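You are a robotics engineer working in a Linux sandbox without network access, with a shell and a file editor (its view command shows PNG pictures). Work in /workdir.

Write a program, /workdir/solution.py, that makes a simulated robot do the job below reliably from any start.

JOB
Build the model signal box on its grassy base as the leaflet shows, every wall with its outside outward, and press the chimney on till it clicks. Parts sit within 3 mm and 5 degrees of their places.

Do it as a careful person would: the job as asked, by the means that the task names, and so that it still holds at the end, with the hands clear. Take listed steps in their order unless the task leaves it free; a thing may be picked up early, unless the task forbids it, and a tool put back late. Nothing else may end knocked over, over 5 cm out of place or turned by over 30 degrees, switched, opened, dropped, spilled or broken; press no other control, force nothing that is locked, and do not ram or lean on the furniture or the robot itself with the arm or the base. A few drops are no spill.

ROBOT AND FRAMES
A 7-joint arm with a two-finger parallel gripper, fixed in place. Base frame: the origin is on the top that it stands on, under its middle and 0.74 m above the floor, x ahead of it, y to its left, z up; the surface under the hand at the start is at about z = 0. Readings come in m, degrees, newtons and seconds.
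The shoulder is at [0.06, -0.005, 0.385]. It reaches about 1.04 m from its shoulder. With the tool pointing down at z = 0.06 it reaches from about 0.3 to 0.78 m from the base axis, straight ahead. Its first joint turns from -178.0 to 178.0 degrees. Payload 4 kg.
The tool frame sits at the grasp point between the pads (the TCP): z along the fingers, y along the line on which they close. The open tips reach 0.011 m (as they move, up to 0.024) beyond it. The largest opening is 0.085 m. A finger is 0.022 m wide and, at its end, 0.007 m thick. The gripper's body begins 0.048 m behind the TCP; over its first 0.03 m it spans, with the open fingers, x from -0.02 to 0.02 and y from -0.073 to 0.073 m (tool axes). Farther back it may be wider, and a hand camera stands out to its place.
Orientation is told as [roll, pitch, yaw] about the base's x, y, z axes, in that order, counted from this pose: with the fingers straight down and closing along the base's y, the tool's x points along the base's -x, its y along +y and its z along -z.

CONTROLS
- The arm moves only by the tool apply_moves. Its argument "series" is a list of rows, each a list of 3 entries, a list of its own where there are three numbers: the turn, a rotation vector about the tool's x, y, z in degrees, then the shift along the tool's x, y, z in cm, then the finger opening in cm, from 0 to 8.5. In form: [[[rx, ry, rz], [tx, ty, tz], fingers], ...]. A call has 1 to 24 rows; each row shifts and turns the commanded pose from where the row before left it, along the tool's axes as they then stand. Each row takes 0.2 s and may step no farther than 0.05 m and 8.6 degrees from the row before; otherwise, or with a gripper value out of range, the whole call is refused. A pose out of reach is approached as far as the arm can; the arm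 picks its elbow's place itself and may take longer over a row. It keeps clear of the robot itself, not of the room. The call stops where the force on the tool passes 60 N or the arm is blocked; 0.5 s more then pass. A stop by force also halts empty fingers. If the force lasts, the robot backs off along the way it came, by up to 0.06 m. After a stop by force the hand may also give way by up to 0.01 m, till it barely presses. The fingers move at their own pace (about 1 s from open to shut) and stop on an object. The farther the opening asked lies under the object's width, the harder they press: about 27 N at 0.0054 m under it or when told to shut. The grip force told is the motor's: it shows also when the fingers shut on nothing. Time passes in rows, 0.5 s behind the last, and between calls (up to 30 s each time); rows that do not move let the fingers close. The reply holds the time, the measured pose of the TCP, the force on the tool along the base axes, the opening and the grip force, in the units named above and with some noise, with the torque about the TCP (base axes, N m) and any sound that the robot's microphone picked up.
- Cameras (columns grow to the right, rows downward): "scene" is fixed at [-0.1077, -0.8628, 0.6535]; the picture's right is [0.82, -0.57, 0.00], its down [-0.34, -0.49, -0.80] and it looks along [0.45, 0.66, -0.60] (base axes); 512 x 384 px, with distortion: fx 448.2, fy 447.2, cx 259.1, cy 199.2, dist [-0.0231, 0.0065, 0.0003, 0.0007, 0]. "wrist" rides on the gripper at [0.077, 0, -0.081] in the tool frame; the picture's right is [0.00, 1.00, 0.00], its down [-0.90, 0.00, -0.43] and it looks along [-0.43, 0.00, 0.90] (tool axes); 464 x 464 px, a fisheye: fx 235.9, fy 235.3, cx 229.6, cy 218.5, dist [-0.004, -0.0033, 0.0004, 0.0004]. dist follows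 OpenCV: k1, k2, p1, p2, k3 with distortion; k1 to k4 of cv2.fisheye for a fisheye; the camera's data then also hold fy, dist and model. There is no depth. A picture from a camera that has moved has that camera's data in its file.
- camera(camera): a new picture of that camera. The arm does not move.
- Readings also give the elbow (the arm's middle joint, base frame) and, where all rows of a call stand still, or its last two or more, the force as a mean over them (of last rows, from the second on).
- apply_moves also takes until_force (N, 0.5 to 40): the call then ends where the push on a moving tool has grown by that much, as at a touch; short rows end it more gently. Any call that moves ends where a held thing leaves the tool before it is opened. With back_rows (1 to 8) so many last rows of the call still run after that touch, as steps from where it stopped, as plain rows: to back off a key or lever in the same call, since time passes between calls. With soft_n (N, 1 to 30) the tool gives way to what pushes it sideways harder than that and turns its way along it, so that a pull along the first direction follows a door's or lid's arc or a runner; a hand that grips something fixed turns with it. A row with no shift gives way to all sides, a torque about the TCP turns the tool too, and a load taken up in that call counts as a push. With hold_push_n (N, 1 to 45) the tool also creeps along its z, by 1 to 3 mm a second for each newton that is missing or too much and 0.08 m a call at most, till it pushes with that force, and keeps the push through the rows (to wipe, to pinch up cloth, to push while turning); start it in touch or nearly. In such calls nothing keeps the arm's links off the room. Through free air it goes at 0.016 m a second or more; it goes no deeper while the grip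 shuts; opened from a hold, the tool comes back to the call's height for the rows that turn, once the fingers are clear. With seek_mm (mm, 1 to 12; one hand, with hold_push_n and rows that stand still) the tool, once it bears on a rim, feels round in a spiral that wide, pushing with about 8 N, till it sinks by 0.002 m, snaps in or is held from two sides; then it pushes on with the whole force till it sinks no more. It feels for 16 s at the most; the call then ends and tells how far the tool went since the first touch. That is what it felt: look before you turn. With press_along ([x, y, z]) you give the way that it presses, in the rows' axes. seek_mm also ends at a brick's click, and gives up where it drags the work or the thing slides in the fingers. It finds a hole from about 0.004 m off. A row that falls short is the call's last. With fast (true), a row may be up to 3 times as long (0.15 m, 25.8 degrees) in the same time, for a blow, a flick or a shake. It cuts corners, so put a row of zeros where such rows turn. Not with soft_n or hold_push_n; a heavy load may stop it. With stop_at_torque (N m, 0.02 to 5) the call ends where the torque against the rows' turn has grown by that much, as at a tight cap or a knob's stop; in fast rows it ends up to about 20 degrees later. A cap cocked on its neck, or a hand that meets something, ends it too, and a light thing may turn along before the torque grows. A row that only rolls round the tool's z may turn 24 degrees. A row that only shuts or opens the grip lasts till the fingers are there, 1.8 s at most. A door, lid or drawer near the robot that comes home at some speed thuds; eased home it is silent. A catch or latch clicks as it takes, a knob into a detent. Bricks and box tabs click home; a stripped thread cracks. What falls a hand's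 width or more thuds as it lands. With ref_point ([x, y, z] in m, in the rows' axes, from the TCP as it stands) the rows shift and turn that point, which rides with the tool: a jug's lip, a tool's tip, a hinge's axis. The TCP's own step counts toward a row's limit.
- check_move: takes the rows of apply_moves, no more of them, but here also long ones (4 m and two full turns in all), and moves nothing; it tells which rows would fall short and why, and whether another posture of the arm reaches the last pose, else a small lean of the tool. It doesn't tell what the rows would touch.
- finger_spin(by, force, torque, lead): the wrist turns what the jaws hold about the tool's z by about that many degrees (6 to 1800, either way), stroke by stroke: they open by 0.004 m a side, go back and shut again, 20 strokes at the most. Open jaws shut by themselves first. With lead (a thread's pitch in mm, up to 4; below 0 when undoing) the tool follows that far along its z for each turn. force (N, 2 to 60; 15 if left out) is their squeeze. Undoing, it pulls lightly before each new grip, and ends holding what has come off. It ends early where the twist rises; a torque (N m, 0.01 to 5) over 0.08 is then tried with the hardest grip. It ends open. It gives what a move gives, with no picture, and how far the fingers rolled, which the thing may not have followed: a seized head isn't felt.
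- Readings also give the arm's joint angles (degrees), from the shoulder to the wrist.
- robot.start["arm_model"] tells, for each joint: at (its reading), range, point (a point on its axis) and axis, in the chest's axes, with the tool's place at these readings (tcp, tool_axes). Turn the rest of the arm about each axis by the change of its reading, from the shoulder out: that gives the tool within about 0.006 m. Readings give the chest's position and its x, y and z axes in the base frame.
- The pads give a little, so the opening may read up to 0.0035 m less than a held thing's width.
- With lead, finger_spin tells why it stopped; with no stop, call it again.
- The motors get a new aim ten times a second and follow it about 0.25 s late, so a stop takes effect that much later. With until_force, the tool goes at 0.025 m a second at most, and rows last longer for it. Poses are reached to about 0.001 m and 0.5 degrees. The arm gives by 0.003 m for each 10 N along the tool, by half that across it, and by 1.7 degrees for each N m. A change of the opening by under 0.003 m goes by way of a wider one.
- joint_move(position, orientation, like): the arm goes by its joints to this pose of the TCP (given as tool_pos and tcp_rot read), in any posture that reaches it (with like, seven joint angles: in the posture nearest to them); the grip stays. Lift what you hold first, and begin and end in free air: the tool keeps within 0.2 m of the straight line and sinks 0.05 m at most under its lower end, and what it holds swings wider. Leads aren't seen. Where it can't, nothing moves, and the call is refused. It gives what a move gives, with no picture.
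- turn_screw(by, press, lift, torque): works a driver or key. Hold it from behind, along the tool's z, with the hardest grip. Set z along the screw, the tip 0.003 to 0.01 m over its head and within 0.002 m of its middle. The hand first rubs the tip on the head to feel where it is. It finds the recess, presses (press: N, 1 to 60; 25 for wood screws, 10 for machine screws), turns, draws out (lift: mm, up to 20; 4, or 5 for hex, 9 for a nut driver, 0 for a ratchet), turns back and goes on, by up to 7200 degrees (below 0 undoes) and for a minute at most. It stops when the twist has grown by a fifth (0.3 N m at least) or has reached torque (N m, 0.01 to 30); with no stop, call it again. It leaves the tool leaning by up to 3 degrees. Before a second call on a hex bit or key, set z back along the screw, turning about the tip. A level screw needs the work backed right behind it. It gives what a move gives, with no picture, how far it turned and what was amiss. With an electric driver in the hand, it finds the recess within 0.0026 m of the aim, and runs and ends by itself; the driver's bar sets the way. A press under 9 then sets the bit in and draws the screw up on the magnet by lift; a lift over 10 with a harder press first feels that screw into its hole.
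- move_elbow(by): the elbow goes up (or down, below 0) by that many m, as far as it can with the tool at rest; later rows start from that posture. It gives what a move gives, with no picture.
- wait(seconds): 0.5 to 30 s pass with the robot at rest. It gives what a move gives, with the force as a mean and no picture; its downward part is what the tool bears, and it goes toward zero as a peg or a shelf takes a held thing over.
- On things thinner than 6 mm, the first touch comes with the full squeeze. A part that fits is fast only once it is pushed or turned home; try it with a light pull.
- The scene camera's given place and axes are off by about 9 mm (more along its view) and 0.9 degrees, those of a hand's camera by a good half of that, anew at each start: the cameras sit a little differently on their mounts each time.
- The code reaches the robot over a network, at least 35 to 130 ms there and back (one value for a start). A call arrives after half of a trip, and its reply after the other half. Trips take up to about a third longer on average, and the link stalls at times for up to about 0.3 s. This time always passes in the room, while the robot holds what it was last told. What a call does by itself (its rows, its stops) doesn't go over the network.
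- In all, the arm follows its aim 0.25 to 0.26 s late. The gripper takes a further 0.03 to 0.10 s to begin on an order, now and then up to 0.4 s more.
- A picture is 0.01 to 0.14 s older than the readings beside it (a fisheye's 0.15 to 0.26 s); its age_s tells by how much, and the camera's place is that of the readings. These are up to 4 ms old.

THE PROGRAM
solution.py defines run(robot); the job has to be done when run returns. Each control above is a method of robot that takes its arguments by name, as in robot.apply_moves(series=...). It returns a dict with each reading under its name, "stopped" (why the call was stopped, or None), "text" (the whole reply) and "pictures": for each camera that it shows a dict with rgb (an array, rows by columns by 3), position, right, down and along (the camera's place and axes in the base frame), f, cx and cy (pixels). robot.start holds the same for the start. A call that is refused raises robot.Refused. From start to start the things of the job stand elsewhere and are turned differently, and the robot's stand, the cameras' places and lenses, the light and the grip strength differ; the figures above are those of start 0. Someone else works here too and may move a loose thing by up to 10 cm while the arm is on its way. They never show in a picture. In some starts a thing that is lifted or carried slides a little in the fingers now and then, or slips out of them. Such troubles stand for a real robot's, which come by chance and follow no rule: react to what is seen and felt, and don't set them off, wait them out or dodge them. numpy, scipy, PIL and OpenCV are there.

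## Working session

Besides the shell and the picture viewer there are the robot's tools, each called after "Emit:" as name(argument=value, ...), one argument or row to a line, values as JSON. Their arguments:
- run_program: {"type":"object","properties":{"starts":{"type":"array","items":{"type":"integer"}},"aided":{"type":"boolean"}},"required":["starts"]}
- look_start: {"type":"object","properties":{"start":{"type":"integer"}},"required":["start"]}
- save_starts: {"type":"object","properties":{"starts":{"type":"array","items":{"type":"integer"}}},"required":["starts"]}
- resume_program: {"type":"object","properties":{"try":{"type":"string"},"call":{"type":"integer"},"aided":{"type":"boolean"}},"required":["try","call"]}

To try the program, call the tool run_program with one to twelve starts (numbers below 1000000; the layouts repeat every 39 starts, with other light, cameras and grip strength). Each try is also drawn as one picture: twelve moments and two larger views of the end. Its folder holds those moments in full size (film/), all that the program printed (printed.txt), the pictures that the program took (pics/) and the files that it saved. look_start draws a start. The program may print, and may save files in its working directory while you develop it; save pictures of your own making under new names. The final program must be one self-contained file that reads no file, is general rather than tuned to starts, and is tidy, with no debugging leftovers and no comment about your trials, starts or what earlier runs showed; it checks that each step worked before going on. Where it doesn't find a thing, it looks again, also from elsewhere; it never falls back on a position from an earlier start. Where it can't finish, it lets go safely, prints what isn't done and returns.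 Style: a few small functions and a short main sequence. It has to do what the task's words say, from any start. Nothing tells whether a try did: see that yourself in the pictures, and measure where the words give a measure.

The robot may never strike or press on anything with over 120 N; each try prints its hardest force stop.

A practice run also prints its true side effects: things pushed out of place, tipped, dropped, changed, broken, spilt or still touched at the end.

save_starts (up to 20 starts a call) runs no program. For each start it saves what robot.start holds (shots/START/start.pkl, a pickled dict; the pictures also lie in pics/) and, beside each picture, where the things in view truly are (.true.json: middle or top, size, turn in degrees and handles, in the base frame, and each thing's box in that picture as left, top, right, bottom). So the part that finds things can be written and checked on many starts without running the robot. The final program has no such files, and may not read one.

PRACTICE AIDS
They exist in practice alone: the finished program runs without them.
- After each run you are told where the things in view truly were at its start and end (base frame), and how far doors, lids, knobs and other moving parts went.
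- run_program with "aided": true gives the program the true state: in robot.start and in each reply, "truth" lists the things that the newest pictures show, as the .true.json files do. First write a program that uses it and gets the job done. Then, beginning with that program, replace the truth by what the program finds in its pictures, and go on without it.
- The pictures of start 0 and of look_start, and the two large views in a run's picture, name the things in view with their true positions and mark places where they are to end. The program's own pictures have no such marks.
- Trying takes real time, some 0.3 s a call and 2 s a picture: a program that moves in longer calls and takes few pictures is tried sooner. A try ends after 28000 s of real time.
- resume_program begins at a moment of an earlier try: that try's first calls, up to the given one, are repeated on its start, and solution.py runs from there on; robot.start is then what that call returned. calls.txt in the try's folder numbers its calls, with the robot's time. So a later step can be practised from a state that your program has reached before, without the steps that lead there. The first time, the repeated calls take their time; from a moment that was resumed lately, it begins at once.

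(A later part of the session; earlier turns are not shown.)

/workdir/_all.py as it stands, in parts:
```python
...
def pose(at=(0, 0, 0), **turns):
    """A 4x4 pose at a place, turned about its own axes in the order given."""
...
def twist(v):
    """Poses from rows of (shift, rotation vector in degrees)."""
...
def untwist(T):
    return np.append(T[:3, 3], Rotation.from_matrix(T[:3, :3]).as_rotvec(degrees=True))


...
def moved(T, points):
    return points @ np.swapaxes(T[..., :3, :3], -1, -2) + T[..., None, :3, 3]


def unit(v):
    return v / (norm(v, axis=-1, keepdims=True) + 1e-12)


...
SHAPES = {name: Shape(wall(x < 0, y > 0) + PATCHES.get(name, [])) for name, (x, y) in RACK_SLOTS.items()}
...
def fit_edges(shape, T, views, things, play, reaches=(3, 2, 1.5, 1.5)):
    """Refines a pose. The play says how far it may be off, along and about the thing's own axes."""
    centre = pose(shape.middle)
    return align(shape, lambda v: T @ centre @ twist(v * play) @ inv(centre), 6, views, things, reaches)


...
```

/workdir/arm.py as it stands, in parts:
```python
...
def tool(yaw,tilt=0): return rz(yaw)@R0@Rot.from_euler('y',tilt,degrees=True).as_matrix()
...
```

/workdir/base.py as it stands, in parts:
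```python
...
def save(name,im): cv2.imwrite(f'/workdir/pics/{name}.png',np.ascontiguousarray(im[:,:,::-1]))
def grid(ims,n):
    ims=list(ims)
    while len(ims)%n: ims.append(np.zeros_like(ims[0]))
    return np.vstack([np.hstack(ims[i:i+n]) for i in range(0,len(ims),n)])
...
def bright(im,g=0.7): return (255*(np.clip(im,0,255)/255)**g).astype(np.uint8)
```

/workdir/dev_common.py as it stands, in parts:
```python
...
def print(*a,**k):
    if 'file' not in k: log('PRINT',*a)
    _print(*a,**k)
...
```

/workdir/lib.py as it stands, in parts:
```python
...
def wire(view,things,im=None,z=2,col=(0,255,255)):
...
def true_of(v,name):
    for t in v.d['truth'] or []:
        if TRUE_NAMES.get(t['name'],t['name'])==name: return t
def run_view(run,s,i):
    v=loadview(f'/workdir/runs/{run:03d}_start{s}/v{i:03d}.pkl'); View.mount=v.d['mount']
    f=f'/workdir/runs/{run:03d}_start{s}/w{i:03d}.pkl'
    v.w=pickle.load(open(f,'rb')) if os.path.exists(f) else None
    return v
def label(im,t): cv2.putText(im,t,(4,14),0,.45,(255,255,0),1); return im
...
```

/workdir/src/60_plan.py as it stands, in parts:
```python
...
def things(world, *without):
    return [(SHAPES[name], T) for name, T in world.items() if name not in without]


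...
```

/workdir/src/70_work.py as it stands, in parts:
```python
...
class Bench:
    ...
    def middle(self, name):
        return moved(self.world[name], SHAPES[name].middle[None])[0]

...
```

```bash
cd /workdir && cat dev_common.py dev_drop.py lib.py ed.py build.sh slides.py test_wall.py
```

```text
import pickle, time, traceback, sys
np.set_printoptions(suppress=True,linewidth=250,precision=2)
CALLS=[0]; LAST={}
def short(x):
    if isinstance(x,Sighting): return f'S(c{x.colours:.2f} e{x.edges:.2f} {untwist(x.pose)})'
    if isinstance(x,Move): return f'Move(grasp {untwist(x.grasp)} w{x.width} o{x.opening} r{x.release} lean {lean(x.start@x.grasp):.0f}/{lean(x.goal@x.grasp):.0f} goal {untwist(x.goal)})'
    if isinstance(x,np.ndarray) and x.shape==(4,4): return str(untwist(x))
    if isinstance(x,(float,np.floating)): return f'{x:.2f}'
    if isinstance(x,tuple): return '('+', '.join(map(short,x))+')'
    if isinstance(x,Shape): return [k for k,S in SHAPES.items() if S is x][0]
    if isinstance(x,list): return f'[{len(x)}]'
    return str(x)
def log(*a):
    print(f'[{CALLS[0]} v{LAST.get("view")}]',*map(short,a),file=open('log.txt','a'))
class Counted:
    def __init__(self,robot): self._r=robot
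    def __getattr__(self,k):
        a=getattr(self._r,k)
        if k in('start','Refused'): return a
        def f(**kw):
            CALLS[0]+=1; r=a(**kw); LAST['time']=r.get('time',LAST.get('time'))
            if 'would fall short' in r: log('SHORT',r['would fall short'][:90])
            if r.get('heard'): log('HEARD',r['heard'])
            if r.get('stopped') and 'as much as was asked' not in str(r['stopped']): log('STOPPED',r['stopped'])
            with open('replies.txt','a') as o: o.write(f'{CALLS[0]} {k} '+str({q:(v if q!='series' else (len(v),np.round(np.sum([x[1] for x in v],0)*10,2).tolist(),v[-1][2])) for q,v in kw.items()})+' -> '+re.sub(r'(elbow|chest|joints allow)[^|]*\|?','',str(r.get('text')).replace('\n',' | '))[:700]+'\n')
            return r
        return f
import re
_count=itertools.count(); SEEN={}
def look(self):
    r=self.robot.camera(camera='wrist'); p=r['pictures']['wrist']
    v=View(p,self.tool,round(max(self.width,0)),self.load); v.number=LAST['view']=next(_count); b=LAST['bench']
    q={k:x for k,x in p.items() if k!='rgb'}; q['png']=cv2.imencode('.png',p['rgb'])[1]
    pickle.dump(dict(picture=q,tool=self.tool,opening=round(max(self.width,0)),load=[(short(S),T) for S,T in self.load],mount=View.mount,truth=r.get('truth'),time=LAST.get('time'),world=dict(b.world),built=list(b.built),carrier=dict(b.carrier)),open(f'v{v.number:03d}.pkl','wb'))
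    return v
Arm.look=look
def traced(name,show,owner=None):
    f=getattr(owner,name) if owner else globals()[name]
    def g(*a,**k):
        try: r=f(*a,**k)
        except Trouble as e: log(name,*[a[i] for i in show],'TROUBLE',e); raise
        if sys._getframe(1).f_code.co_name not in('settle','<genexpr>','<listcomp>','judged','settle_big','settle_wall','search','plan','handy') or name=='lower' or (name=='plan' and sys._getframe(1).f_code.co_name=='<genexpr>'): log(name,*[a[i] for i in show],'->',r)
        return r
    setattr(owner,name,g) if owner else globals().__setitem__(name,g)
for n,show in dict(search=[0],settle=[0],settle_wall=[0],judged=[],slide=[0],fit_edges=[0],calibrate=[],plan=[1,2],lower=[],press=[],pick=[1],put=[1,2],seated=[1],recover=[],redirected=[1],room_corner=[]).items(): traced(n,show)
_persist=persist
def persist(step,bench,name):
    pickle.dump(dict(world=bench.world,built=bench.built,carrier=bench.carrier,mount=View.mount,aim=bench.arm.aim,opening=bench.arm.opening,calls=CALLS[0]),open(f'c{len(bench.built):02d}.pkl','wb'))
    log('=====',len(bench.built),step.__name__,name,'time',LAST.get('time'),'cpu',round(time.process_time()))
    _persist(step,bench,name)
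traced('unwind',[],Arm); traced('handy',[1]); traced('oriented',[0])
_init=Bench.__init__
def __init(self,robot): LAST['bench']=self; _init(self,robot)
Bench.__init__=__init
_print=print
def print(*a,**k):
    if 'file' not in k: log('PRINT',*a)
    _print(*a,**k)
_run=run
def run(robot):
    robot=Counted(robot)
    try: _run(robot)
    except Exception: traceback.print_exc(file=open('log.txt','a')); print('CRASH',repr(sys.exc_info()[1]))
    log('===== end time',LAST.get('time'),'cpu',round(time.process_time())); LAST['bench'].arm.look()


# dev: drops each listed part once on its way, then lets the program recover
DROP=list(RACK_SLOTS); _dropped=set(); _follow=Arm.follow
def follow(self,path,rest=0,**o):
    b=LAST['bench']
    if self.load and b.held in DROP and b.held not in _dropped and len(path)>5 and not o and norm((path[-1]-path[0])[:2,3])>100:
        _dropped.add(b.held); rng=np.random.default_rng(int(abs(self.tool[0,3])*1000)); k=rng.integers(1,len(path)-1)
        op=self.opening; rows=self.rows([self.aim,*path[:k+2]]); rows[-2][2]=rows[-1][2]=self.hold/10+1.2
        self.note(self.robot.apply_moves(series=rows[:24])); self.aim=self.tool; log('SABOTAGE',b.held,self.tool[:3,3].round())
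        self.note(self.robot.apply_moves(series=[[[0,0,0],[0,0,0],0]])); self.hold=self.width
        raise Trouble('it has slipped')
    return _follow(self,path,rest,**o)
Arm.follow=follow
_persist2=persist
def persist(step,bench,name):
    if len(bench.built)>=13: raise Trouble('enough')
    _persist2(step,bench,name)
import os; os.environ['OMP_NUM_THREADS']='1'; os.environ['OPENBLAS_NUM_THREADS']='1'
import glob,pickle,time,sys,json,re
exec(compile(''.join(open(f).read() for f in sorted(glob.glob('/workdir/src/*.py'))),'/workdir/_all.py','exec'))
open('/workdir/_all.py','w').write(''.join(open(f).read() for f in sorted(glob.glob('/workdir/src/*.py'))))
from base import load,save,grid,cat,bright,rot_of,camR,start,truth
np.set_printoptions(suppress=True,linewidth=200,precision=2)
cv2.setNumThreads(1)
def wire(view,things,im=None,z=2,col=(0,255,255)):
    im=bright(cv2.resize(view.rgb,None,fx=z,fy=z,interpolation=cv2.INTER_CUBIC)) if im is None else im
    for S,T in things:
        eye=moved(inv(T),view.camera[None,:3,3])[0]; P,tan,f,g=S.edges; up=S.planes[:,:3]@eye+S.planes[:,3]>0
        keep=(up[f]!=up[g])|(up[f]&((S.planes[f,:3]*S.planes[g,:3]).sum(1)<0.88)); P=P[keep]
        if not len(P): continue
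        P=P[S.cast(eye,unit(P-eye))[0]>norm(P-eye,axis=1)-0.3]
        for u in (view.project(moved(T,P))+.5)*z-.5:
            if np.abs(u).max()<5000: cv2.circle(im,tuple(np.round(u).astype(int)),0 if z<3 else 1,col,-1)
    return im
def loadview(f):
    d=load(f); p=dict(d['picture']); p['rgb']=cv2.imdecode(p['png'],1)
    v=View(p,d['tool'],d['opening'],[(SHAPES[k],T) for k,T in d.get('load',[])]); v.d=d
    return v
TRUE_NAMES={'grassy kit base':'base','windowed long brick wall':'windowed wall','plain long brick wall':'plain long wall','plain short brick wall':'plain short wall','cabin floor':'floor','round stove':'stove','slate roof':'roof','brick staircase':'staircase','brick chimney':'chimney','signal box leaflet':'leaflet'}
def true_world(things):
    w={}
    for t in things:
        n=TRUE_NAMES.get(t['name'],t['name'])
        if n not in SHAPES: continue
        w[n]=pose(np.array(t['centre'])*1000,z=t['yaw'])@pose(-SHAPES[n].middle)
    return w
def crop(view,shape,T,n=300,things=None,pad=10):
    uv=view.project(moved(T,shape.corners)); lo,hi=uv.min(0)-pad,uv.max(0)+pad; z=n/(hi-lo).max(); mid=(lo+hi)/2
    A=np.array([[z,0,n/2-z*mid[0]],[0,z,n/2-z*mid[1]]]); im=bright(cv2.warpAffine(view.rgb,A,(n,n),flags=cv2.INTER_CUBIC))
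    for S,T in things if things is not None else [(shape,T)]:
        eye=moved(inv(T),view.camera[None,:3,3])[0]; P,tan,f,g=S.edges; up=S.planes[:,:3]@eye+S.planes[:,3]>0
        keep=(up[f]!=up[g])|(up[f]&((S.planes[f,:3]*S.planes[g,:3]).sum(1)<0.88)); P=P[keep]
        if not len(P): continue
        P=P[S.cast(eye,unit(P-eye))[0]>norm(P-eye,axis=1)-0.3]
        for u in view.project(moved(T,P))@A[:,:2].T+A[:,2]:
            if np.abs(u).max()<5000: cv2.circle(im,tuple(np.round(u).astype(int)),1 if z>4 else 0,(0,255,255),-1)
    return im
log=lambda *a:None
def true_of(v,name):
    for t in v.d['truth'] or []:
        if TRUE_NAMES.get(t['name'],t['name'])==name: return t
def run_view(run,s,i):
    v=loadview(f'/workdir/runs/{run:03d}_start{s}/v{i:03d}.pkl'); View.mount=v.d['mount']
    f=f'/workdir/runs/{run:03d}_start{s}/w{i:03d}.pkl'
    v.w=pickle.load(open(f,'rb')) if os.path.exists(f) else None
    return v
def label(im,t): cv2.putText(im,t,(4,14),0,.45,(255,255,0),1); return im
def sub(f,a,b):
    s=open(f).read(); assert s.count(a)==1,(f,a,s.count(a)); open(f,'w').write(s.replace(a,b))
def sub(f,a,b):
    f='/workdir/'+f; s=open(f).read(); assert s.count(a)==1,(f,a,s.count(a)); open(f,'w').write(s.replace(a,b))
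def cut(f,a,b,new):
    f='/workdir/'+f; s=open(f).read(); i=s.index(a); j=s.index(b,i) if b else len(s); open(f,'w').write(s[:i]+new+s[j:])
#!/bin/bash
# build.sh [dev files]: solution.py from src/
cd /workdir; cat src/*.py "$@" > solution.py; python -m pyflakes solution.py 2>/dev/null; python -c "compile(open('solution.py').read(),'s','exec')"
from lib import *
def rows(r,s):
    fs=sorted(glob.glob(f'runs/{r:03d}_start{s}/v*.pkl')); D=[load(f) for f in fs]; tr=lambda d,n:next((t for t in d['truth'] or [] if TRUE_NAMES.get(t['name'],t['name'])==n),None)
    last=None
    for i,d in enumerate(D):
        if d['load']:
            n,P=d['load'][0]; t=tr(d,n)
            if not t: continue
            T=d['tool']@P; c=moved(T,SHAPES[n].middle[None])[0]; e=(np.array(t['centre'])*1000-c)@T[:3,:3]
            if norm(e)>1.6 or t['tilt']>2:
                if last is None or last[0]!=n or norm(e-last[1])>1.5: print(f'{s} v{i} {n}: in-hand error (part axes) {e.round(1)} tilt {t["tilt"]} lean {lean(d["tool"]):.0f} t={d["time"]}')
            last=(n,e)
        else: last=None
    seen={}
    for i,d in enumerate(D):
        for t in d['truth'] or []:
            n=TRUE_NAMES.get(t['name'],t['name']); c=np.array(t['centre'])*1000
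            cur=[k for k in PLACES if k not in d['built']][:1]
            if n in seen and norm(c-seen[n][0])>2.5 and n not in cur and not (n in d['built'] and n not in seen[n][2]): print(f'{s} v{seen[n][1]}-{i} MOVED {n} by {(c-seen[n][0]).round()} yaw {t["yaw"]-seen[n][3]:.0f} (at {cur}) t={d["time"]}')
            seen[n]=(c,i,d['built'],t['yaw'])
if __name__=='__main__':
    for s in map(int,sys.argv[2:]): rows(int(sys.argv[1]),s)
from lib import *
run=int(sys.argv[1]); out=[]
for s in map(int,sys.argv[2:]):
    prev=None
    for l in open(f'runs/{run:03d}_start{s}/log.txt'):
        m=re.match(r'\[\d+ v(\d+)\] settle_wall (.*) -> S',l)
        if not m: continue
        i,n=int(m[1]),m[2]; v=run_view(run,s,i); vs=[run_view(run,s,i-1),v] if prev==(i-1,n) else [v]; View.mount=v.d['mount']
        t=true_of(v,n); W=v.d['world']; prev=(i,n)
        if not t or t['tilt']>20: continue
        T0=true_world([t])[n]; T=W[n].copy(); c=np.array(t['centre'])*1000; ex=lambda T:(moved(T,SHAPES[n].middle[None])[0]-c)@T[:3,:3]
        T=T@pose((-ex(T)[0]+np.random.default_rng(i).uniform(-5,5),0,0)); t0=time.time()
        f=settle_wall(n,T,vs,things(W,n)); e=ex(f.pose); face=max(abs(unit(u.camera[:3,3]-c)@T[:3,1]) for u in vs)
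        out.append((e[0],e[1],f.edges,f.colours,time.time()-t0))
        if abs(e[0])>1.2 or abs(e[1])>1.2 or f.edges<.5 or f.colours<.3: print(s,i,n,len(vs),e,f'e{f.edges:.2f} c{f.colours:.2f} face {face:.2f} ends {ends_found(SHAPES[n],f.pose,vs,things(W,n),T[:3,0]):.2f}')
out=np.array(out); print(len(out),out.mean(0),out.std(0))
```

```bash
cd /workdir && ls runs/023_start20 | grep -v '^v' | head -30; grep -n "SABOTAGE\|PRINT\|STOPPED\|=====\|Error\|File\|search\|SHORT" runs/023_start20/log.txt | cut -c1-200 | head -90; tail -22 runs/023_start20/log.txt | cut -c1-220
```

```text
c00.pkl
c01.pkl
c02.pkl
c03.pkl
c04.pkl
c05.pkl
calls.txt
film
film.png
log.txt
pics
printed.txt
replies.txt
solution.py
2:[18 v5] search base -> S(c2.88 e0.39 [ 290.93 -106.08    0.      0.      0.    -79.54])
3:[18 v5] search leaflet -> S(c1.15 e0.29 [522.22 -73.71   0.     0.     0.   -89.23])
6:[30 v9] search leaflet -> S(c1.07 e0.44 [520.95 -70.51   0.     0.     0.   -89.71])
7:[30 v9] search full rack -> S(c3.04 e0.68 [235.02 217.93   0.    -0.    -0.   -90.05])
8:[30 v9] search floor -> S(c3.29 e0.72 [  13.37 -308.78    0.     -0.      0.    102.16])
9:[30 v9] search roof -> S(c3.50 e0.68 [ 405.28 -458.03    4.06   -0.54    4.79   -5.81])
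10:[30 v9] search board -> S(c3.49 e0.79 [ 249.74 -365.55    0.      0.      0.    -89.95])
11:[30 v9] search staircase -> S(c1.47 e0.74 [ 186.61 -324.79    6.     -0.     -0.   -141.18])
12:[30 v9] search locking frame -> S(c2.35 e0.74 [  47.98 -442.36    0.     -0.      0.     24.21])
13:[30 v9] search lever frame -> S(c1.05 e0.56 [ 368.05 -340.69    6.     -0.      0.   -132.48])
14:[30 v9] search chimney -> S(c1.05 e0.70 [ 116.51 -336.28    6.     -0.     -0.   -153.01])
15:[30 v9] search stove -> S(c2.25 e0.53 [ 283.2  -559.96    0.     -0.     -0.     87.76])
16:[30 v9] ===== 0 set_aside stove time 37.00 cpu 66
18:[30 v9] ===== 0 set_aside lever frame time 37.00 cpu 74
20:[30 v9] ===== 0 set_aside chimney time 37.00 cpu 75
22:[30 v9] ===== 0 build_in staircase time 37.00 cpu 75
35:[87 v13] ===== 1 build_in locking frame time 132.40 cpu 78
46:[117 v17] ===== 2 build_in plain short wall time 175.30 cpu 80
52:[137 v19] SABOTAGE plain short wall [280. 107. 174.]
54:[138 v19] PRINT plain short wall: it has slipped
67:[167 v27] search plain short wall -> S(c0.77 e0.15 [131.71 153.08   8.45  68.91  69.86  69.86])
77:[186 v33] search plain short wall -> S(c1.02 e0.59 [263.28 142.95  17.45  69.53 -68.9  -68.9 ])
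89:[212 v41] search plain short wall -> S(c0.81 e0.42 [263.87 142.23  17.52  68.56 -70.42 -70.21])
120:[321 v50] ===== 3 build_in plain long wall time 482.30 cpu 141
126:[336 v52] SABOTAGE plain long wall [380.  13. 161.]
128:[337 v52] PRINT plain long wall: it has slipped
141:[364 v60] search plain long wall -> S(c3.21 e0.58 [378.82  52.42  11.3  -25.12 -94.18 106.6 ])
149:[382 v62] SHORT row 21 (row 21: joint 7 at its end (1 is at the shoulder); short by 0.005 m and 3.0 degree
150:[383 v62] SHORT row 22 (row 22: joint 7 at its end (1 is at the shoulder); short by 0.005 m and 3.0 degree
168:[465 v67] ===== 4 build_in brick door wall time 684.50 cpu 161
174:[483 v69] SABOTAGE brick door wall [353. -90. 163.]
176:[484 v69] PRINT brick door wall: it has slipped
194:[547 v74] ===== 5 build_in windowed wall time 803.90 cpu 166
201:[561 v76] SABOTAGE windowed wall [334.  50. 161.]
203:[562 v76] PRINT windowed wall: it has slipped
217:[593 v84] search windowed wall -> S(c2.78 e0.54 [340.22 150.28   8.52 -69.81  78.98 -72.36])
231:[636 v89] search windowed wall -> S(c1.15 e0.38 [307.83 265.48   6.05   0.    -0.   -39.71])
241:[655 v95] search windowed wall -> S(c0.81 e0.25 [207.26 314.55  14.64  86.07  10.3    7.48])
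253:[681 v103] search windowed wall -> S(c1.24 e0.28 [235.49 328.33  17.6   87.98 -22.31 -22.31])
256:[689 v105] search windowed wall -> S(c1.24 e0.16 [205.59 284.9   17.59  79.62  49.66  49.72])
258:[695 v106] PRINT windowed wall: there is no clear way
271:[723 v114] search windowed wall -> S(c1.37 e0.19 [203.65 305.18  14.23  68.72  72.83  65.84])
281:[741 v120] search windowed wall -> S(c0.75 e0.23 [258.45 322.33  17.47  77.11 -54.69 -54.85])
293:[767 v128] search windowed wall -> S(c0.87 e0.23 [257.4  315.9   15.    -0.     0.   -75.17])
296:[773 v130] search windowed wall -> S(c1.39 e0.40 [413.91 262.     0.    -0.     0.   -64.17])
302:[798 v138] search full rack -> S(c2.80 e0.40 [259.68 231.61   0.    -0.    -0.   -92.78])
309:[798 v138] search windowed wall -> S(c0.43 e0.33 [289.54 326.77  20.14  -4.53   2.2  -84.23])
312:[805 v140] search windowed wall -> S(c1.16 e0.53 [430.02 207.98   2.93  -6.66  10.18 -74.84])
315:[814 v143] PRINT windowed wall: there is no clear way
319:[834 v149] search full rack -> S(c2.79 e0.24 [285.46 230.43   0.    -0.    -0.   -96.64])
329:[840 v151] search windowed wall -> S(c1.58 e0.35 [341.18 326.48  11.9   -6.87   6.18 -97.72])
339:[859 v157] search windowed wall -> S(c0.72 e0.20 [318.48 308.35   6.    -0.    -0.   -95.42])
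345:[885 v165] search full rack -> S(c2.64 e0.21 [ 302.14  226.01    0.     -0.     -0.   -100.47])
352:[885 v165] search windowed wall -> S(c0.46 e0.32 [345.67 307.65  15.18   2.12  11.65 -88.31])
355:[892 v167] search windowed wall -> S(c1.66 e0.39 [399.17 252.55   8.86 -89.59   9.48  -7.42])
357:[898 v168] PRINT windowed wall: there is no clear way
359:[903 v169] PRINT windowed wall: there is no clear way
372:[931 v177] search windowed wall -> S(c2.13 e0.45 [482.17 224.1    2.5  -60.81  81.08 -81.08])
377:[957 v185] search leaflet -> S(c1.02 e0.40 [551.15 -99.31   0.    -0.    -0.   -90.46])
379:[957 v185] search full rack -> S(c1.86 e0.30 [ 382.33  201.66    0.     -0.     -0.   -134.05])
386:[957 v185] search windowed wall -> None
387:[960 v186] PRINT windowed wall: there is no clear way
390:[980 v192] search leaflet -> S(c1.03 e0.41 [550.69 -99.31   0.    -0.    -0.   -90.55])
408:[998 v198] search windowed wall -> S(c3.09 e0.55 [493.3  163.62  13.41 -81.41  39.2  -24.09])
420:[1024 v206] search windowed wall -> S(c3.03 e0.61 [495.59 161.85  13.14 -81.79  38.37 -23.6 ])
423:  File "solution.py", line 1482, in run
426:  File "solution.py", line 1413, in run
429:  File "solution.py", line 1502, in persist
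432:  File "solution.py", line 1470, in persist
435:  File "solution.py", line 1388, in persist
438:  File "solution.py", line 1366, in build_in
440:  File "solution.py", line 1168, in locate
443:  File "solution.py", line 1156, in sight
446:  File "solution.py", line 1460, in g
449:  File "solution.py", line 586, in oriented
451:  File "solution.py", line 586, in <lambda>
454:  File "solution.py", line 40, in apart
457:ValueError: matmul: Input operand 1 does not have enough dimensions (has 0, gufunc core with signature (n?,k),(k,m?)->(n?,m?) requires 1)
458:[1028 v207] PRINT CRASH ValueError('matmul: Input operand 1 does not have enough dimensions (has 0, gufunc core with signature (n?,k),(k,m?)->(n?,m?) requires 1)')
459:[1028 v207] ===== end time 1609.40 cpu 421
  File "solution.py", line 1366, in build_in
    views = locate(bench, name)
  File "solution.py", line 1168, in locate
    if sight(bench, name, views, was):
       ~~~~~^^^^^^^^^^^^^^^^^^^^^^^^^
  File "solution.py", line 1156, in sight
    bench.world[name] = oriented(name, found.pose, was, views, others) if name in RACK_SLOTS else found.pose
                        ~~~~~~~~^^^^^^^^^^^^^^^^^^^^^^^^^^^^^^^^^^^^^^
  File "solution.py", line 1460, in g
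    try: r=f(*a,**k)
           ~^^^^^^^^
  File "solution.py", line 586, in oriented
    return max(twins, key=lambda T: sighting(T, 1, evidence).colours - apart(T, was)[1] / 1200)
  File "solution.py", line 586, in <lambda>
    return max(twins, key=lambda T: sighting(T, 1, evidence).colours - apart(T, was)[1] / 1200)
                                                                       ~~~~~^^^^^^^^
  File "solution.py", line 40, in apart
    v = untwist(inv(A) @ B)
                ~~~~~~~^~~
ValueError: matmul: Input operand 1 does not have enough dimensions (has 0, gufunc core with signature (n?,k),(k,m?)->(n?,m?) requires 1)
[1028 v207] PRINT CRASH ValueError('matmul: Input operand 1 does not have enough dimensions (has 0, gufunc core with signature (n?,k),(k,m?)->(n?,m?) requires 1)')
[1028 v207] ===== end time 1609.40 cpu 421
```

```bash
cd /workdir && for s in 0 2 17 20 24 31; do echo "== $s"; python slides.py 23 $s | cut -c1-170; done
```

```text
== 0
0 v42 plain short wall: in-hand error (part axes) [ 0.2  0.7 -0.4] tilt 180 lean 42 t=376.9
0 v45 plain short wall: in-hand error (part axes) [-0.5 -0.1  0.3] tilt 180 lean 6 t=421.7
0 v59 plain long wall: in-hand error (part axes) [ 0.3 -0.8  0.1] tilt 90 lean 42 t=543.8
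0 v84 windowed wall: in-hand error (part axes) [ 0.4 -0.2 -0.5] tilt 90 lean 48 t=847.2
0 v19-20 MOVED brick door wall by [-5.  0. -1.] yaw 0 (at ['plain short wall']) t=194.7
== 2
2 v16 staircase: in-hand error (part axes) [-0.9 -0.5 -3.6] tilt 0 lean 0 t=138.0
== 17
17 v18 locking frame: in-hand error (part axes) [ 0.6  0.4 -1.7] tilt 1 lean 12 t=204.0
17 v39 plain short wall: in-hand error (part axes) [-0.2 -1.  -1.4] tilt 179 lean 42 t=367.5
17 v42 plain short wall: in-hand error (part axes) [ 2.1 -0.5 -2.2] tilt 177 lean 6 t=430.1
17 v43 plain short wall: in-hand error (part axes) [ 2.9  0.6 -4.6] tilt 178 lean 0 t=517.0
17 v45 plain short wall: in-hand error (part axes) [ 4.7 -0.  -6.6] tilt 174 lean 0 t=523.0
17 v52 plain short wall: in-hand error (part axes) [ 1.1  0.  -2.3] tilt 177 lean 6 t=593.1
17 v59 plain short wall: in-hand error (part axes) [ 1.7  0.3 -3.2] tilt 174 lean 6 t=702.2
17 v62 plain short wall: in-hand error (part axes) [-0.2 -0.5  0.3] tilt 180 lean 12 t=775.9
17 v83 plain long wall: in-hand error (part axes) [ 0.4 -0.8  0.8] tilt 89 lean 60 t=919.5
17 v97 plain long wall: in-hand error (part axes) [ 6.7  0.8 -0.6] tilt 90 lean 60 t=1239.8
17 v111 plain long wall: in-hand error (part axes) [ 11.1 -10.8   0.8] tilt 94 lean 54 t=1389.9
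17 v119 plain long wall: in-hand error (part axes) [  4.6 -10.8   0.5] tilt 90 lean 0 t=1474.9
17 v126 plain long wall: in-hand error (part axes) [ 1.9 -8.1  0.1] tilt 90 lean 0 t=1528.2
17 v133 plain long wall: in-hand error (part axes) [ 0.9 -4.1 -0.2] tilt 90 lean 0 t=1575.9
17 v138 plain long wall: in-hand error (part axes) [-1.3 -1.4 -0.4] tilt 91 lean 0 t=1590.5
17 v144 plain long wall: in-hand error (part axes) [-4.   3.   0.5] tilt 90 lean 0 t=1643.6
17 v151 plain long wall: in-hand error (part axes) [ 0.3  0.4 -0.2] tilt 90 lean 60 t=1728.3
17 v154 plain long wall: in-hand error (part axes) [ -0.    0.5 -10.1] tilt 0 lean 48 t=1790.4
17 v11-12 MOVED lever frame by [  43. -367.   -5.] yaw 60 (at ['staircase']) t=117.1
17 v65-66 MOVED brick door wall by [-5.  0. -1.] yaw 0 (at ['plain long wall']) t=831.8
17 v97-98 MOVED brick door wall by [10.  0.  0.] yaw 0 (at ['plain long wall']) t=1288.9
17 v102-103 MOVED brick door wall by [7. 0. 2.] yaw 0 (at ['plain long wall']) t=1333.1
17 v146-147 MOVED brick door wall by [ 25.  -2. -28.] yaw 0 (at ['plain long wall']) t=1686.4
== 20
20 v12 staircase: in-hand error (part axes) [-0.3 -0.  -2.4] tilt 0 lean 18 t=85.0
20 v63 plain long wall: in-hand error (part axes) [-1.  -0.  -0.1] tilt 90 lean 48 t=575.9
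20 v87 windowed wall: in-hand error (part axes) [-0.5 -0.  -0.3] tilt 89 lean 48 t=904.6
20 v19-20 MOVED short glazed wall by [-5.  0. -1.] yaw 0 (at ['plain short wall']) t=212.7
20 v129-130 MOVED long glazed wall by [28. 17.  0.] yaw -2 (at ['windowed wall']) t=1166.9
20 v129-130 MOVED long boarded wall by [28. 14.  0.] yaw -2 (at ['windowed wall']) t=1166.9
20 v129-130 MOVED boarded door wall by [22. 17.  0.] yaw -3 (at ['windowed wall']) t=1166.9
20 v129-130 MOVED short glazed wall by [22. 15.  0.] yaw -3 (at ['windowed wall']) t=1166.9
20 v81-131 MOVED slotted wall board by [26. 14.  0.] yaw -3 (at ['windowed wall']) t=1178.9
20 v140-141 MOVED short glazed wall by [23.  1.  0.] yaw -3 (at ['windowed wall']) t=1250.9
20 v132-141 MOVED slotted wall board by [28. -2.  0.] yaw -3 (at ['windowed wall']) t=1250.9
20 v140-143 MOVED long glazed wall by [28.  3. -1.] yaw -4 (at ['windowed wall']) t=1259.0
20 v140-143 MOVED long boarded wall by [28.  0. -1.] yaw -4 (at ['windowed wall']) t=1259.0
20 v140-143 MOVED boarded door wall by [19.  4. -1.] yaw -3 (at ['windowed wall']) t=1259.0
20 v159-160 MOVED long glazed wall by [26. -1.  0.] yaw -4 (at ['windowed wall']) t=1360.7
20 v159-160 MOVED long boarded wall by [25. -3.  0.] yaw -4 (at ['windowed wall']) t=1360.7
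20 v159-160 MOVED boarded door wall by [18.  1.  0.] yaw -4 (at ['windowed wall']) t=1360.7
20 v159-160 MOVED short glazed wall by [17. -2.  0.] yaw -4 (at ['windowed wall']) t=1360.7
20 v177-178 MOVED long glazed wall by [139.  -5.   0.] yaw -34 (at ['windowed wall']) t=1471.7
20 v177-178 MOVED long boarded wall by [125. -33.   0.] yaw -34 (at ['windowed wall']) t=1471.7
20 v177-178 MOVED boarded door wall by [68. 31.  0.] yaw -34 (at ['windowed wall']) t=1471.7
20 v177-178 MOVED short glazed wall by [54.  3.  0.] yaw -34 (at ['windowed wall']) t=1471.7
20 v151-200 MOVED slotted wall board by [110. -39.   0.] yaw -38 (at ['windowed wall']) t=1577.1
== 24
24 v87 brick door wall: in-hand error (part axes) [ 0.1  0.  -2.6] tilt 1 lean 42 t=839.4
24 v106 windowed wall: in-hand error (part axes) [-1.   0.1  0.2] tilt 90 lean 54 t=1059.0
24 v162 long boarded wall: in-hand error (part axes) [-0.   0.2 -0.1] tilt 90 lean 42 t=2076.3
24 v19-20 MOVED stove by [ 24. 756.   0.] yaw -185 (at ['staircase']) t=192.1
24 v108-109 MOVED long glazed wall by [ 1. -3.  0.] yaw 2 (at ['windowed wall']) t=1132.7
24 v108-109 MOVED boarded door wall by [10. -2. -1.] yaw 2 (at ['windowed wall']) t=1132.7
24 v108-109 MOVED short glazed wall by [10. -1. -1.] yaw 2 (at ['windowed wall']) t=1132.7
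24 v161-162 MOVED short glazed wall by [-3. -1.  0.] yaw 0 (at ['long boarded wall']) t=2076.3
== 31
31 v53 plain long wall: in-hand error (part axes) [-0.2  0.3 -0.4] tilt 90 lean 48 t=637.7Traceback (most recent call last):
  File "/workdir/slides.py", line 22, in <module>
    for s in map(int,sys.argv[2:]): rows(int(sys.argv[1]),s)
                                    ~~~~^^^^^^^^^^^^^^^^^^^^
  File "/workdir/slides.py", line 20, in rows
    seen[n]=(c,i,d['built'],t['yaw'])
                            ~^^^^^^^
KeyError: 'yaw'
```

```bash
cd /workdir && sed -n 201,262p runs/023_start20/log.txt | grep -v "slide\|fit_edges" | cut -c1-230; python - <<'E'
from lib import *
for i in [84,86,87,88,89,95,103,105,106,129,130,131]:
    v=run_view(23,20,i); t=true_of(v,'windowed wall'); print(i,v.d['time'],t and (np.round(np.array(t['centre'])*1000),t.get('yaw'),t.get('tilt')), 'tool',v.tool[:3,3].round(), 'load',len(v.d['load']))
E
```

```text
[561 v76] SABOTAGE windowed wall [334.  50. 161.]
[562 v76] put windowed wall True TROUBLE it has slipped
[562 v76] PRINT windowed wall: it has slipped
[567 v76] unwind -> None
[585 v82] recover -> None
[589 v83] settle_wall windowed wall -> S(c-2.65 e0.23 [335.12  56.69   5.87   8.31  -7.26 -83.57])
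[593 v84] settle_wall windowed wall -> S(c-2.61 e0.21 [335.31  39.73   5.66  -6.81   6.55 -82.99])
[593 v84] search windowed wall -> S(c2.78 e0.54 [340.22 150.28   8.52 -69.81  78.98 -72.36])
[597 v85] settle windowed wall -> S(c2.74 e0.71 [339.64 150.13   8.63 -69.99  79.04 -72.03])
[597 v85] oriented windowed wall -> [339.64 150.13   8.63 -69.99  79.04 -72.03]
[597 v85] plan windowed wall 0 -> None
[597 v85] plan windowed wall 1 -> None
[597 v85] plan windowed wall 2 -> Move(grasp [   7.33  -20.8    28.     39.46 -102.8  -102.8 ] w56.0 o68.0 r68.0 lean 42/48 goal [261.09 258.21  67.   -69.42 -69.19 -69.42])
[601 v86] judged -> S(c2.55 e0.48 [338.58 149.59   8.59 -70.59  78.   -71.42])
[609 v86] pick windowed wall -> None
[626 v87] lower -> 1.03
[627 v87] press -> None
[629 v87] put windowed wall False -> None
[633 v88] settle_wall windowed wall -> S(c1.39 e0.34 [251.19 249.66  66.38 -65.4  -75.17 -75.28])
[636 v89] settle_wall windowed wall -> S(c0.49 e0.39 [250.09 244.1   66.17 -65.41 -75.43 -76.31])
[636 v89] search windowed wall -> S(c1.15 e0.38 [307.83 265.48   6.05   0.    -0.   -39.71])
[655 v95] search windowed wall -> S(c0.81 e0.25 [207.26 314.55  14.64  86.07  10.3    7.48])
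[659 v96] settle windowed wall -> S(c1.95 e0.21 [205.26 301.06  17.64  88.52  19.28  19.23])
[663 v97] settle windowed wall -> S(c1.86 e0.19 [258.42 322.29  17.46  78.83 -50.91 -51.06])
[681 v103] search windowed wall -> S(c1.24 e0.28 [235.49 328.33  17.6   87.98 -22.31 -22.31])
[685 v104] settle windowed wall -> S(c2.45 e0.28 [255.49 251.31  18.16  46.26 -90.29 -93.86])
[689 v105] settle windowed wall -> S(c1.18 e0.15 [202.68 284.98  17.55  76.3   57.25  57.34])
[689 v105] search windowed wall -> S(c1.24 e0.16 [205.59 284.9   17.59  79.62  49.66  49.72])
[695 v106] unwind -> None
[695 v106] PRINT windowed wall: there is no clear way
84 871.7 (array([367., 147.,   6.]), -98.0, 95) tool [353.  81. 104.] load 0
86 887.8 (array([367., 147.,   6.]), -98.0, 95) tool [375. 140.  72.] load 0
87 904.6 (array([266., 287., 152.]), -90.0, 89) tool [245. 287. 160.] load 1
88 932.4 (array([249., 287.,  66.]), -180.0, 90) tool [253. 295. 141.] load 0
89 938.7 (array([249., 287.,  66.]), -180.0, 90) tool [211. 287. 174.] load 0
95 965.4 (array([249., 287.,  66.]), -180.0, 90) tool [262. 346. 319.] load 0
103 1011.3 (array([249., 287.,  66.]), -180.0, 90) tool [328. 294. 320.] load 0
105 1031.3 (array([248., 294.,  66.]), -180.0, 90) tool [231. 293.  90.] load 0
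106 1042.7 (array([248., 294.,  66.]), -180.0, 90) tool [458.  -2. 321.] load 0
129 1161.0 (array([272., 295.,  66.]), 0.0, 90) tool [254. 315. 115.] load 0
130 1166.9 (array([301., 305.,  66.]), -3.0, 90) tool [252. 322. 115.] load 0
131 1178.9 (array([301., 305.,  66.]), -3.0, 90) tool [349. 287. 118.] load 0
```

```bash
cd /workdir && python - <<'E'
from lib import *
ims=[]
for i in [87,88,89,105,129,130]:
    v=run_view(23,20,i); ims.append(label(bright(v.rgb.copy()),str(i)))
save('a',grid(ims,3))
E
grep -n "^6[12][0-9] " runs/023_start20/replies.txt | cut -c1-330 | tail -14
```

```text
616:616 apply_moves {'series': (2, [-0.98, -0.96, 1.92], 0.0)} -> time: 909.1 | tool_pos: [0.2391, 0.2856, 0.1112] | tcp_rot: [0.2, -47.9, -0.7] | ft_force: [0.0, -0.7, -1.4] | torque: [0.01, 0.03, -0.01] | gripper_width: 0.0556 | gripper_force: 30.0 | joint angles: [136.3, 68.6, 51.0, 136.1, -15.5, 2.4, 90.0] |    
617:617 apply_moves {'series': (2, [-0.59, 0.97, -0.3], 0.0)} -> time: 910.0 | tool_pos: [0.2397, 0.2871, 0.112] | tcp_rot: [0.3, -47.9, -0.7] | ft_force: [0.7, -0.1, -0.8] | torque: [0.0, 0.0, 0.03] | gripper_width: 0.0556 | gripper_force: 30.1 | joint angles: [136.3, 68.4, 51.2, 135.9, -15.4, 2.6, 90.1] |    
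618:618 apply_moves {'series': (2, [0.28, -0.45, -0.14], 0.0)} -> time: 911.0 | tool_pos: [0.2389, 0.286, 0.112] | tcp_rot: [0.2, -47.9, -0.7] | ft_force: [-0.5, 0.4, 0.4] | torque: [-0.03, 0.03, 0.01] | gripper_width: 0.0556 | gripper_force: 30.3 | joint angles: [136.5, 68.5, 51.1, 136.1, -15.4, 2.6, 90.0] |    
619:619 apply_moves {'series': (2, [-0.08, 0.34, 0.23], 0.0)} -> time: 911.9 | tool_pos: [0.2395, 0.287, 0.1118] | tcp_rot: [0.3, -47.9, -0.7] | ft_force: [0.7, 0.7, -0.8] | torque: [0.01, 0.03, -0.03] | gripper_width: 0.0556 | gripper_force: 30.2 | joint angles: [136.3, 68.5, 51.2, 135.9, -15.4, 2.6, 90.0] |    
620:620 apply_moves {'series': (2, [0.07, -0.33, -0.11], 0.0)} -> time: 912.9 | tool_pos: [0.2395, 0.2869, 0.1118] | tcp_rot: [0.3, -47.9, -0.7] | ft_force: [0.1, 0.8, -0.7] | torque: [0.0, -0.01, -0.04] | gripper_width: 0.0556 | gripper_force: 30.1 | joint angles: [136.3, 68.5, 51.2, 135.9, -15.4, 2.6, 90.0] |    
621:621 apply_moves {'series': (2, [0.06, -0.22, -0.1], 0.0)} -> time: 913.8 | tool_pos: [0.2395, 0.2869, 0.1118] | tcp_rot: [0.3, -47.9, -0.7] | ft_force: [-0.6, -0.2, -0.2] | torque: [0.02, 0.02, -0.03] | gripper_width: 0.0556 | gripper_force: 30.5 | joint angles: [136.3, 68.5, 51.2, 135.9, -15.4, 2.6, 90.0] |    
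622:622 apply_moves {'series': (17, [18.52, -0.0, 16.79], 0.0), 'until_force': 3} -> time: 917.8 | tool_pos: [0.239, 0.2869, 0.0864] | tcp_rot: [0.2, -47.9, -0.7] | ft_force: [-0.7, 0.2, -0.3] | torque: [-0.04, 0.04, 0.01] | gripper_width: 0.0556 | gripper_force: 30.5 | joint angles: [135.2, 72.1, 47.8, 134.7, -16.7, 0.6, 87.9] 
623:623 apply_moves {'series': (2, [-0.51, -0.33, -0.09], 0.0)} -> time: 918.7 | tool_pos: [0.2393, 0.2866, 0.0876] | tcp_rot: [0.3, -47.9, -0.7] | ft_force: [-0.1, -0.6, -0.6] | torque: [-0.02, 0.02, 0.01] | gripper_width: 0.0556 | gripper_force: 30.4 | joint angles: [135.2, 72.0, 47.9, 134.8, -16.7, 0.6, 87.9] |    
624:624 apply_moves {'series': (7, [5.19, 0.0, 4.7], 0.0), 'until_force': 4} -> time: 920.7 | tool_pos: [0.2398, 0.2857, 0.0811] | tcp_rot: [0.2, -47.9, -0.6] | ft_force: [0.8, 0.6, -0.7] | torque: [-0.02, 0.07, 0.01] | gripper_width: 0.0556 | gripper_force: 30.6 | joint angles: [134.7, 72.9, 47.1, 134.6, -16.9, -0.2, 87.5] |   
625:625 apply_moves {'series': (2, [1.48, 0.0, 1.34], 0.0), 'until_force': 4} -> time: 921.6 | tool_pos: [0.24, 0.2863, 0.0787] | tcp_rot: [0.3, -47.9, -0.7] | ft_force: [0.2, 0.1, 0.3] | torque: [-0.01, 0.04, 0.02] | gripper_width: 0.0556 | gripper_force: 30.8 | joint angles: [134.6, 73.2, 46.8, 134.4, -17.0, -0.3, 87.2] |    
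626:626 apply_moves {'series': (7, [5.19, 0.0, 4.7], 0.0), 'until_force': 4} -> time: 923.2 | tool_pos: [0.2404, 0.2871, 0.0759] | tcp_rot: [0.3, -47.9, -0.7] | ft_force: [-0.6, 0.5, 0.4] | torque: [0.01, -0.03, 0.03] | gripper_width: 0.0556 | gripper_force: 31.1 | joint angles: [134.5, 73.7, 46.6, 134.0, -17.1, -0.4, 86.9] |   
627:627 apply_moves {'series': (8, [5.94, -0.03, 5.36], 0.0), 'until_force': 7} -> time: 924.8 | tool_pos: [0.2399, 0.287, 0.0757] | tcp_rot: [0.1, -48.2, -0.5] | ft_force: [-0.7, 0.2, 1.1] | torque: [0.0, 0.0, 0.0] | gripper_width: 0.0556 | gripper_force: 30.5 | joint angles: [134.9, 74.0, 46.7, 134.0, -17.1, -0.1, 86.7] |     
628:628 apply_moves {'series': (1, [0.0, 0.0, 0.0], 6.8)} -> time: 925.7 | tool_pos: [0.24, 0.2869, 0.0757] | tcp_rot: [0.1, -48.2, -0.5] | ft_force: [0.4, -0.6, -0.1] | mean force: [-0.19, -0.22, 0.23] | torque: [-0.01, -0.01, 0.01] | gripper_width: 0.0683 | gripper_force: 0.0 | joint angles: [134.9, 74.1, 46.7, 134.0, -17.1, -
629:629 apply_moves {'series': (7, [-44.73, 0.07, -39.99], 6.8)} -> time: 927.6 | tool_pos: [0.2414, 0.2857, 0.1372] | tcp_rot: [0.2, -48.2, -0.5] | ft_force: [0.0, 0.3, 0.2] | mean force: [0.14, -0.36, 0.76] | torque: [0.01, -0.01, 0.05] | gripper_width: 0.0683 | gripper_force: 0.1 | joint angles: [137.8, 65.1, 54.8, 137.1, -11
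```

View /workdir/pics/a.png

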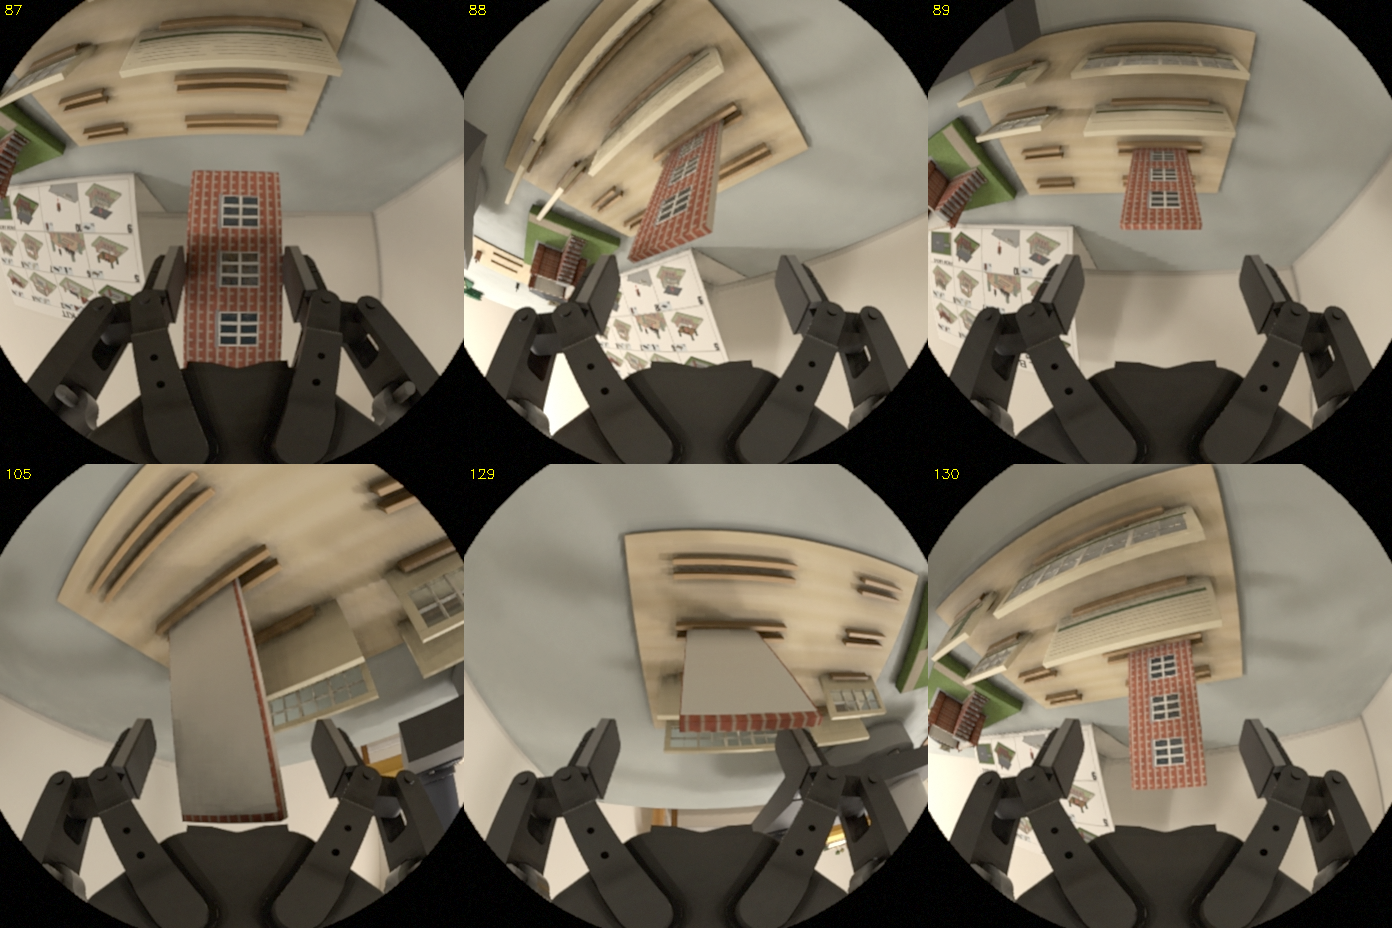

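```bash
cd /workdir && python - <<'E'
from lib import *
ims=[]
n='windowed wall'
for i in [88,89]:
    v=run_view(23,20,i); W=v.d['world']; T=W[n]; t=true_of(v,n); c=np.array(t['centre'])*1000
    print(untwist(T), moved(T,SHAPES[n].middle[None]),c,t)
    foot=moved(T,SHAPES[n].middle[None])[0]; foot[2]=6; along=unit(np.cross(T[:3,1],(0,0,1)))
    for lean_ in (-11,11):
        P=twist([*foot,*lean_*along])@pose(-foot)@T
        m=moved(P,SHAPES[n].middle[None])[0]
        if norm(m-c)<5: Q=P
    Q=pose(c-moved(Q,SHAPES[n].middle[None])[0])@Q
    print(fit_edges(SHAPES[n],Q,[v],things(W,n),np.array([.01]*6))[1], fit_edges(SHAPES[n],Q,[v],things(W,n),np.array([1,1,1,2,2,2]))[1])
    ims.append(wire(v,[(SHAPES[n],Q),(SHAPES['rack'],W['rack'])],z=2)[:700,100:830])
save('a',np.hstack(ims))
E
```

```text
[259.93 258.53  67.   -69.59 -69.09 -69.59] [[260.08 286.53  67.  ]] [249. 287.  66.] {'name': 'windowed long brick wall', 'centre': [0.249, 0.287, 0.066], 'size': [0.122, 0.005, 0.056], 'yaw': -180.0, 'tilt': 90, 'foot_top_z': [0.006, 0.126]}
0.3037974683544304 0.6583333333333333
[259.93 258.53  67.   -69.59 -69.09 -69.59] [[260.08 286.53  67.  ]] [249. 287.  66.] {'name': 'windowed long brick wall', 'centre': [0.249, 0.287, 0.066], 'size': [0.122, 0.005, 0.056], 'yaw': -180.0, 'tilt': 90, 'foot_top_z': [0.006, 0.126]}
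0.5830903790087464 0.6724137931034483
```

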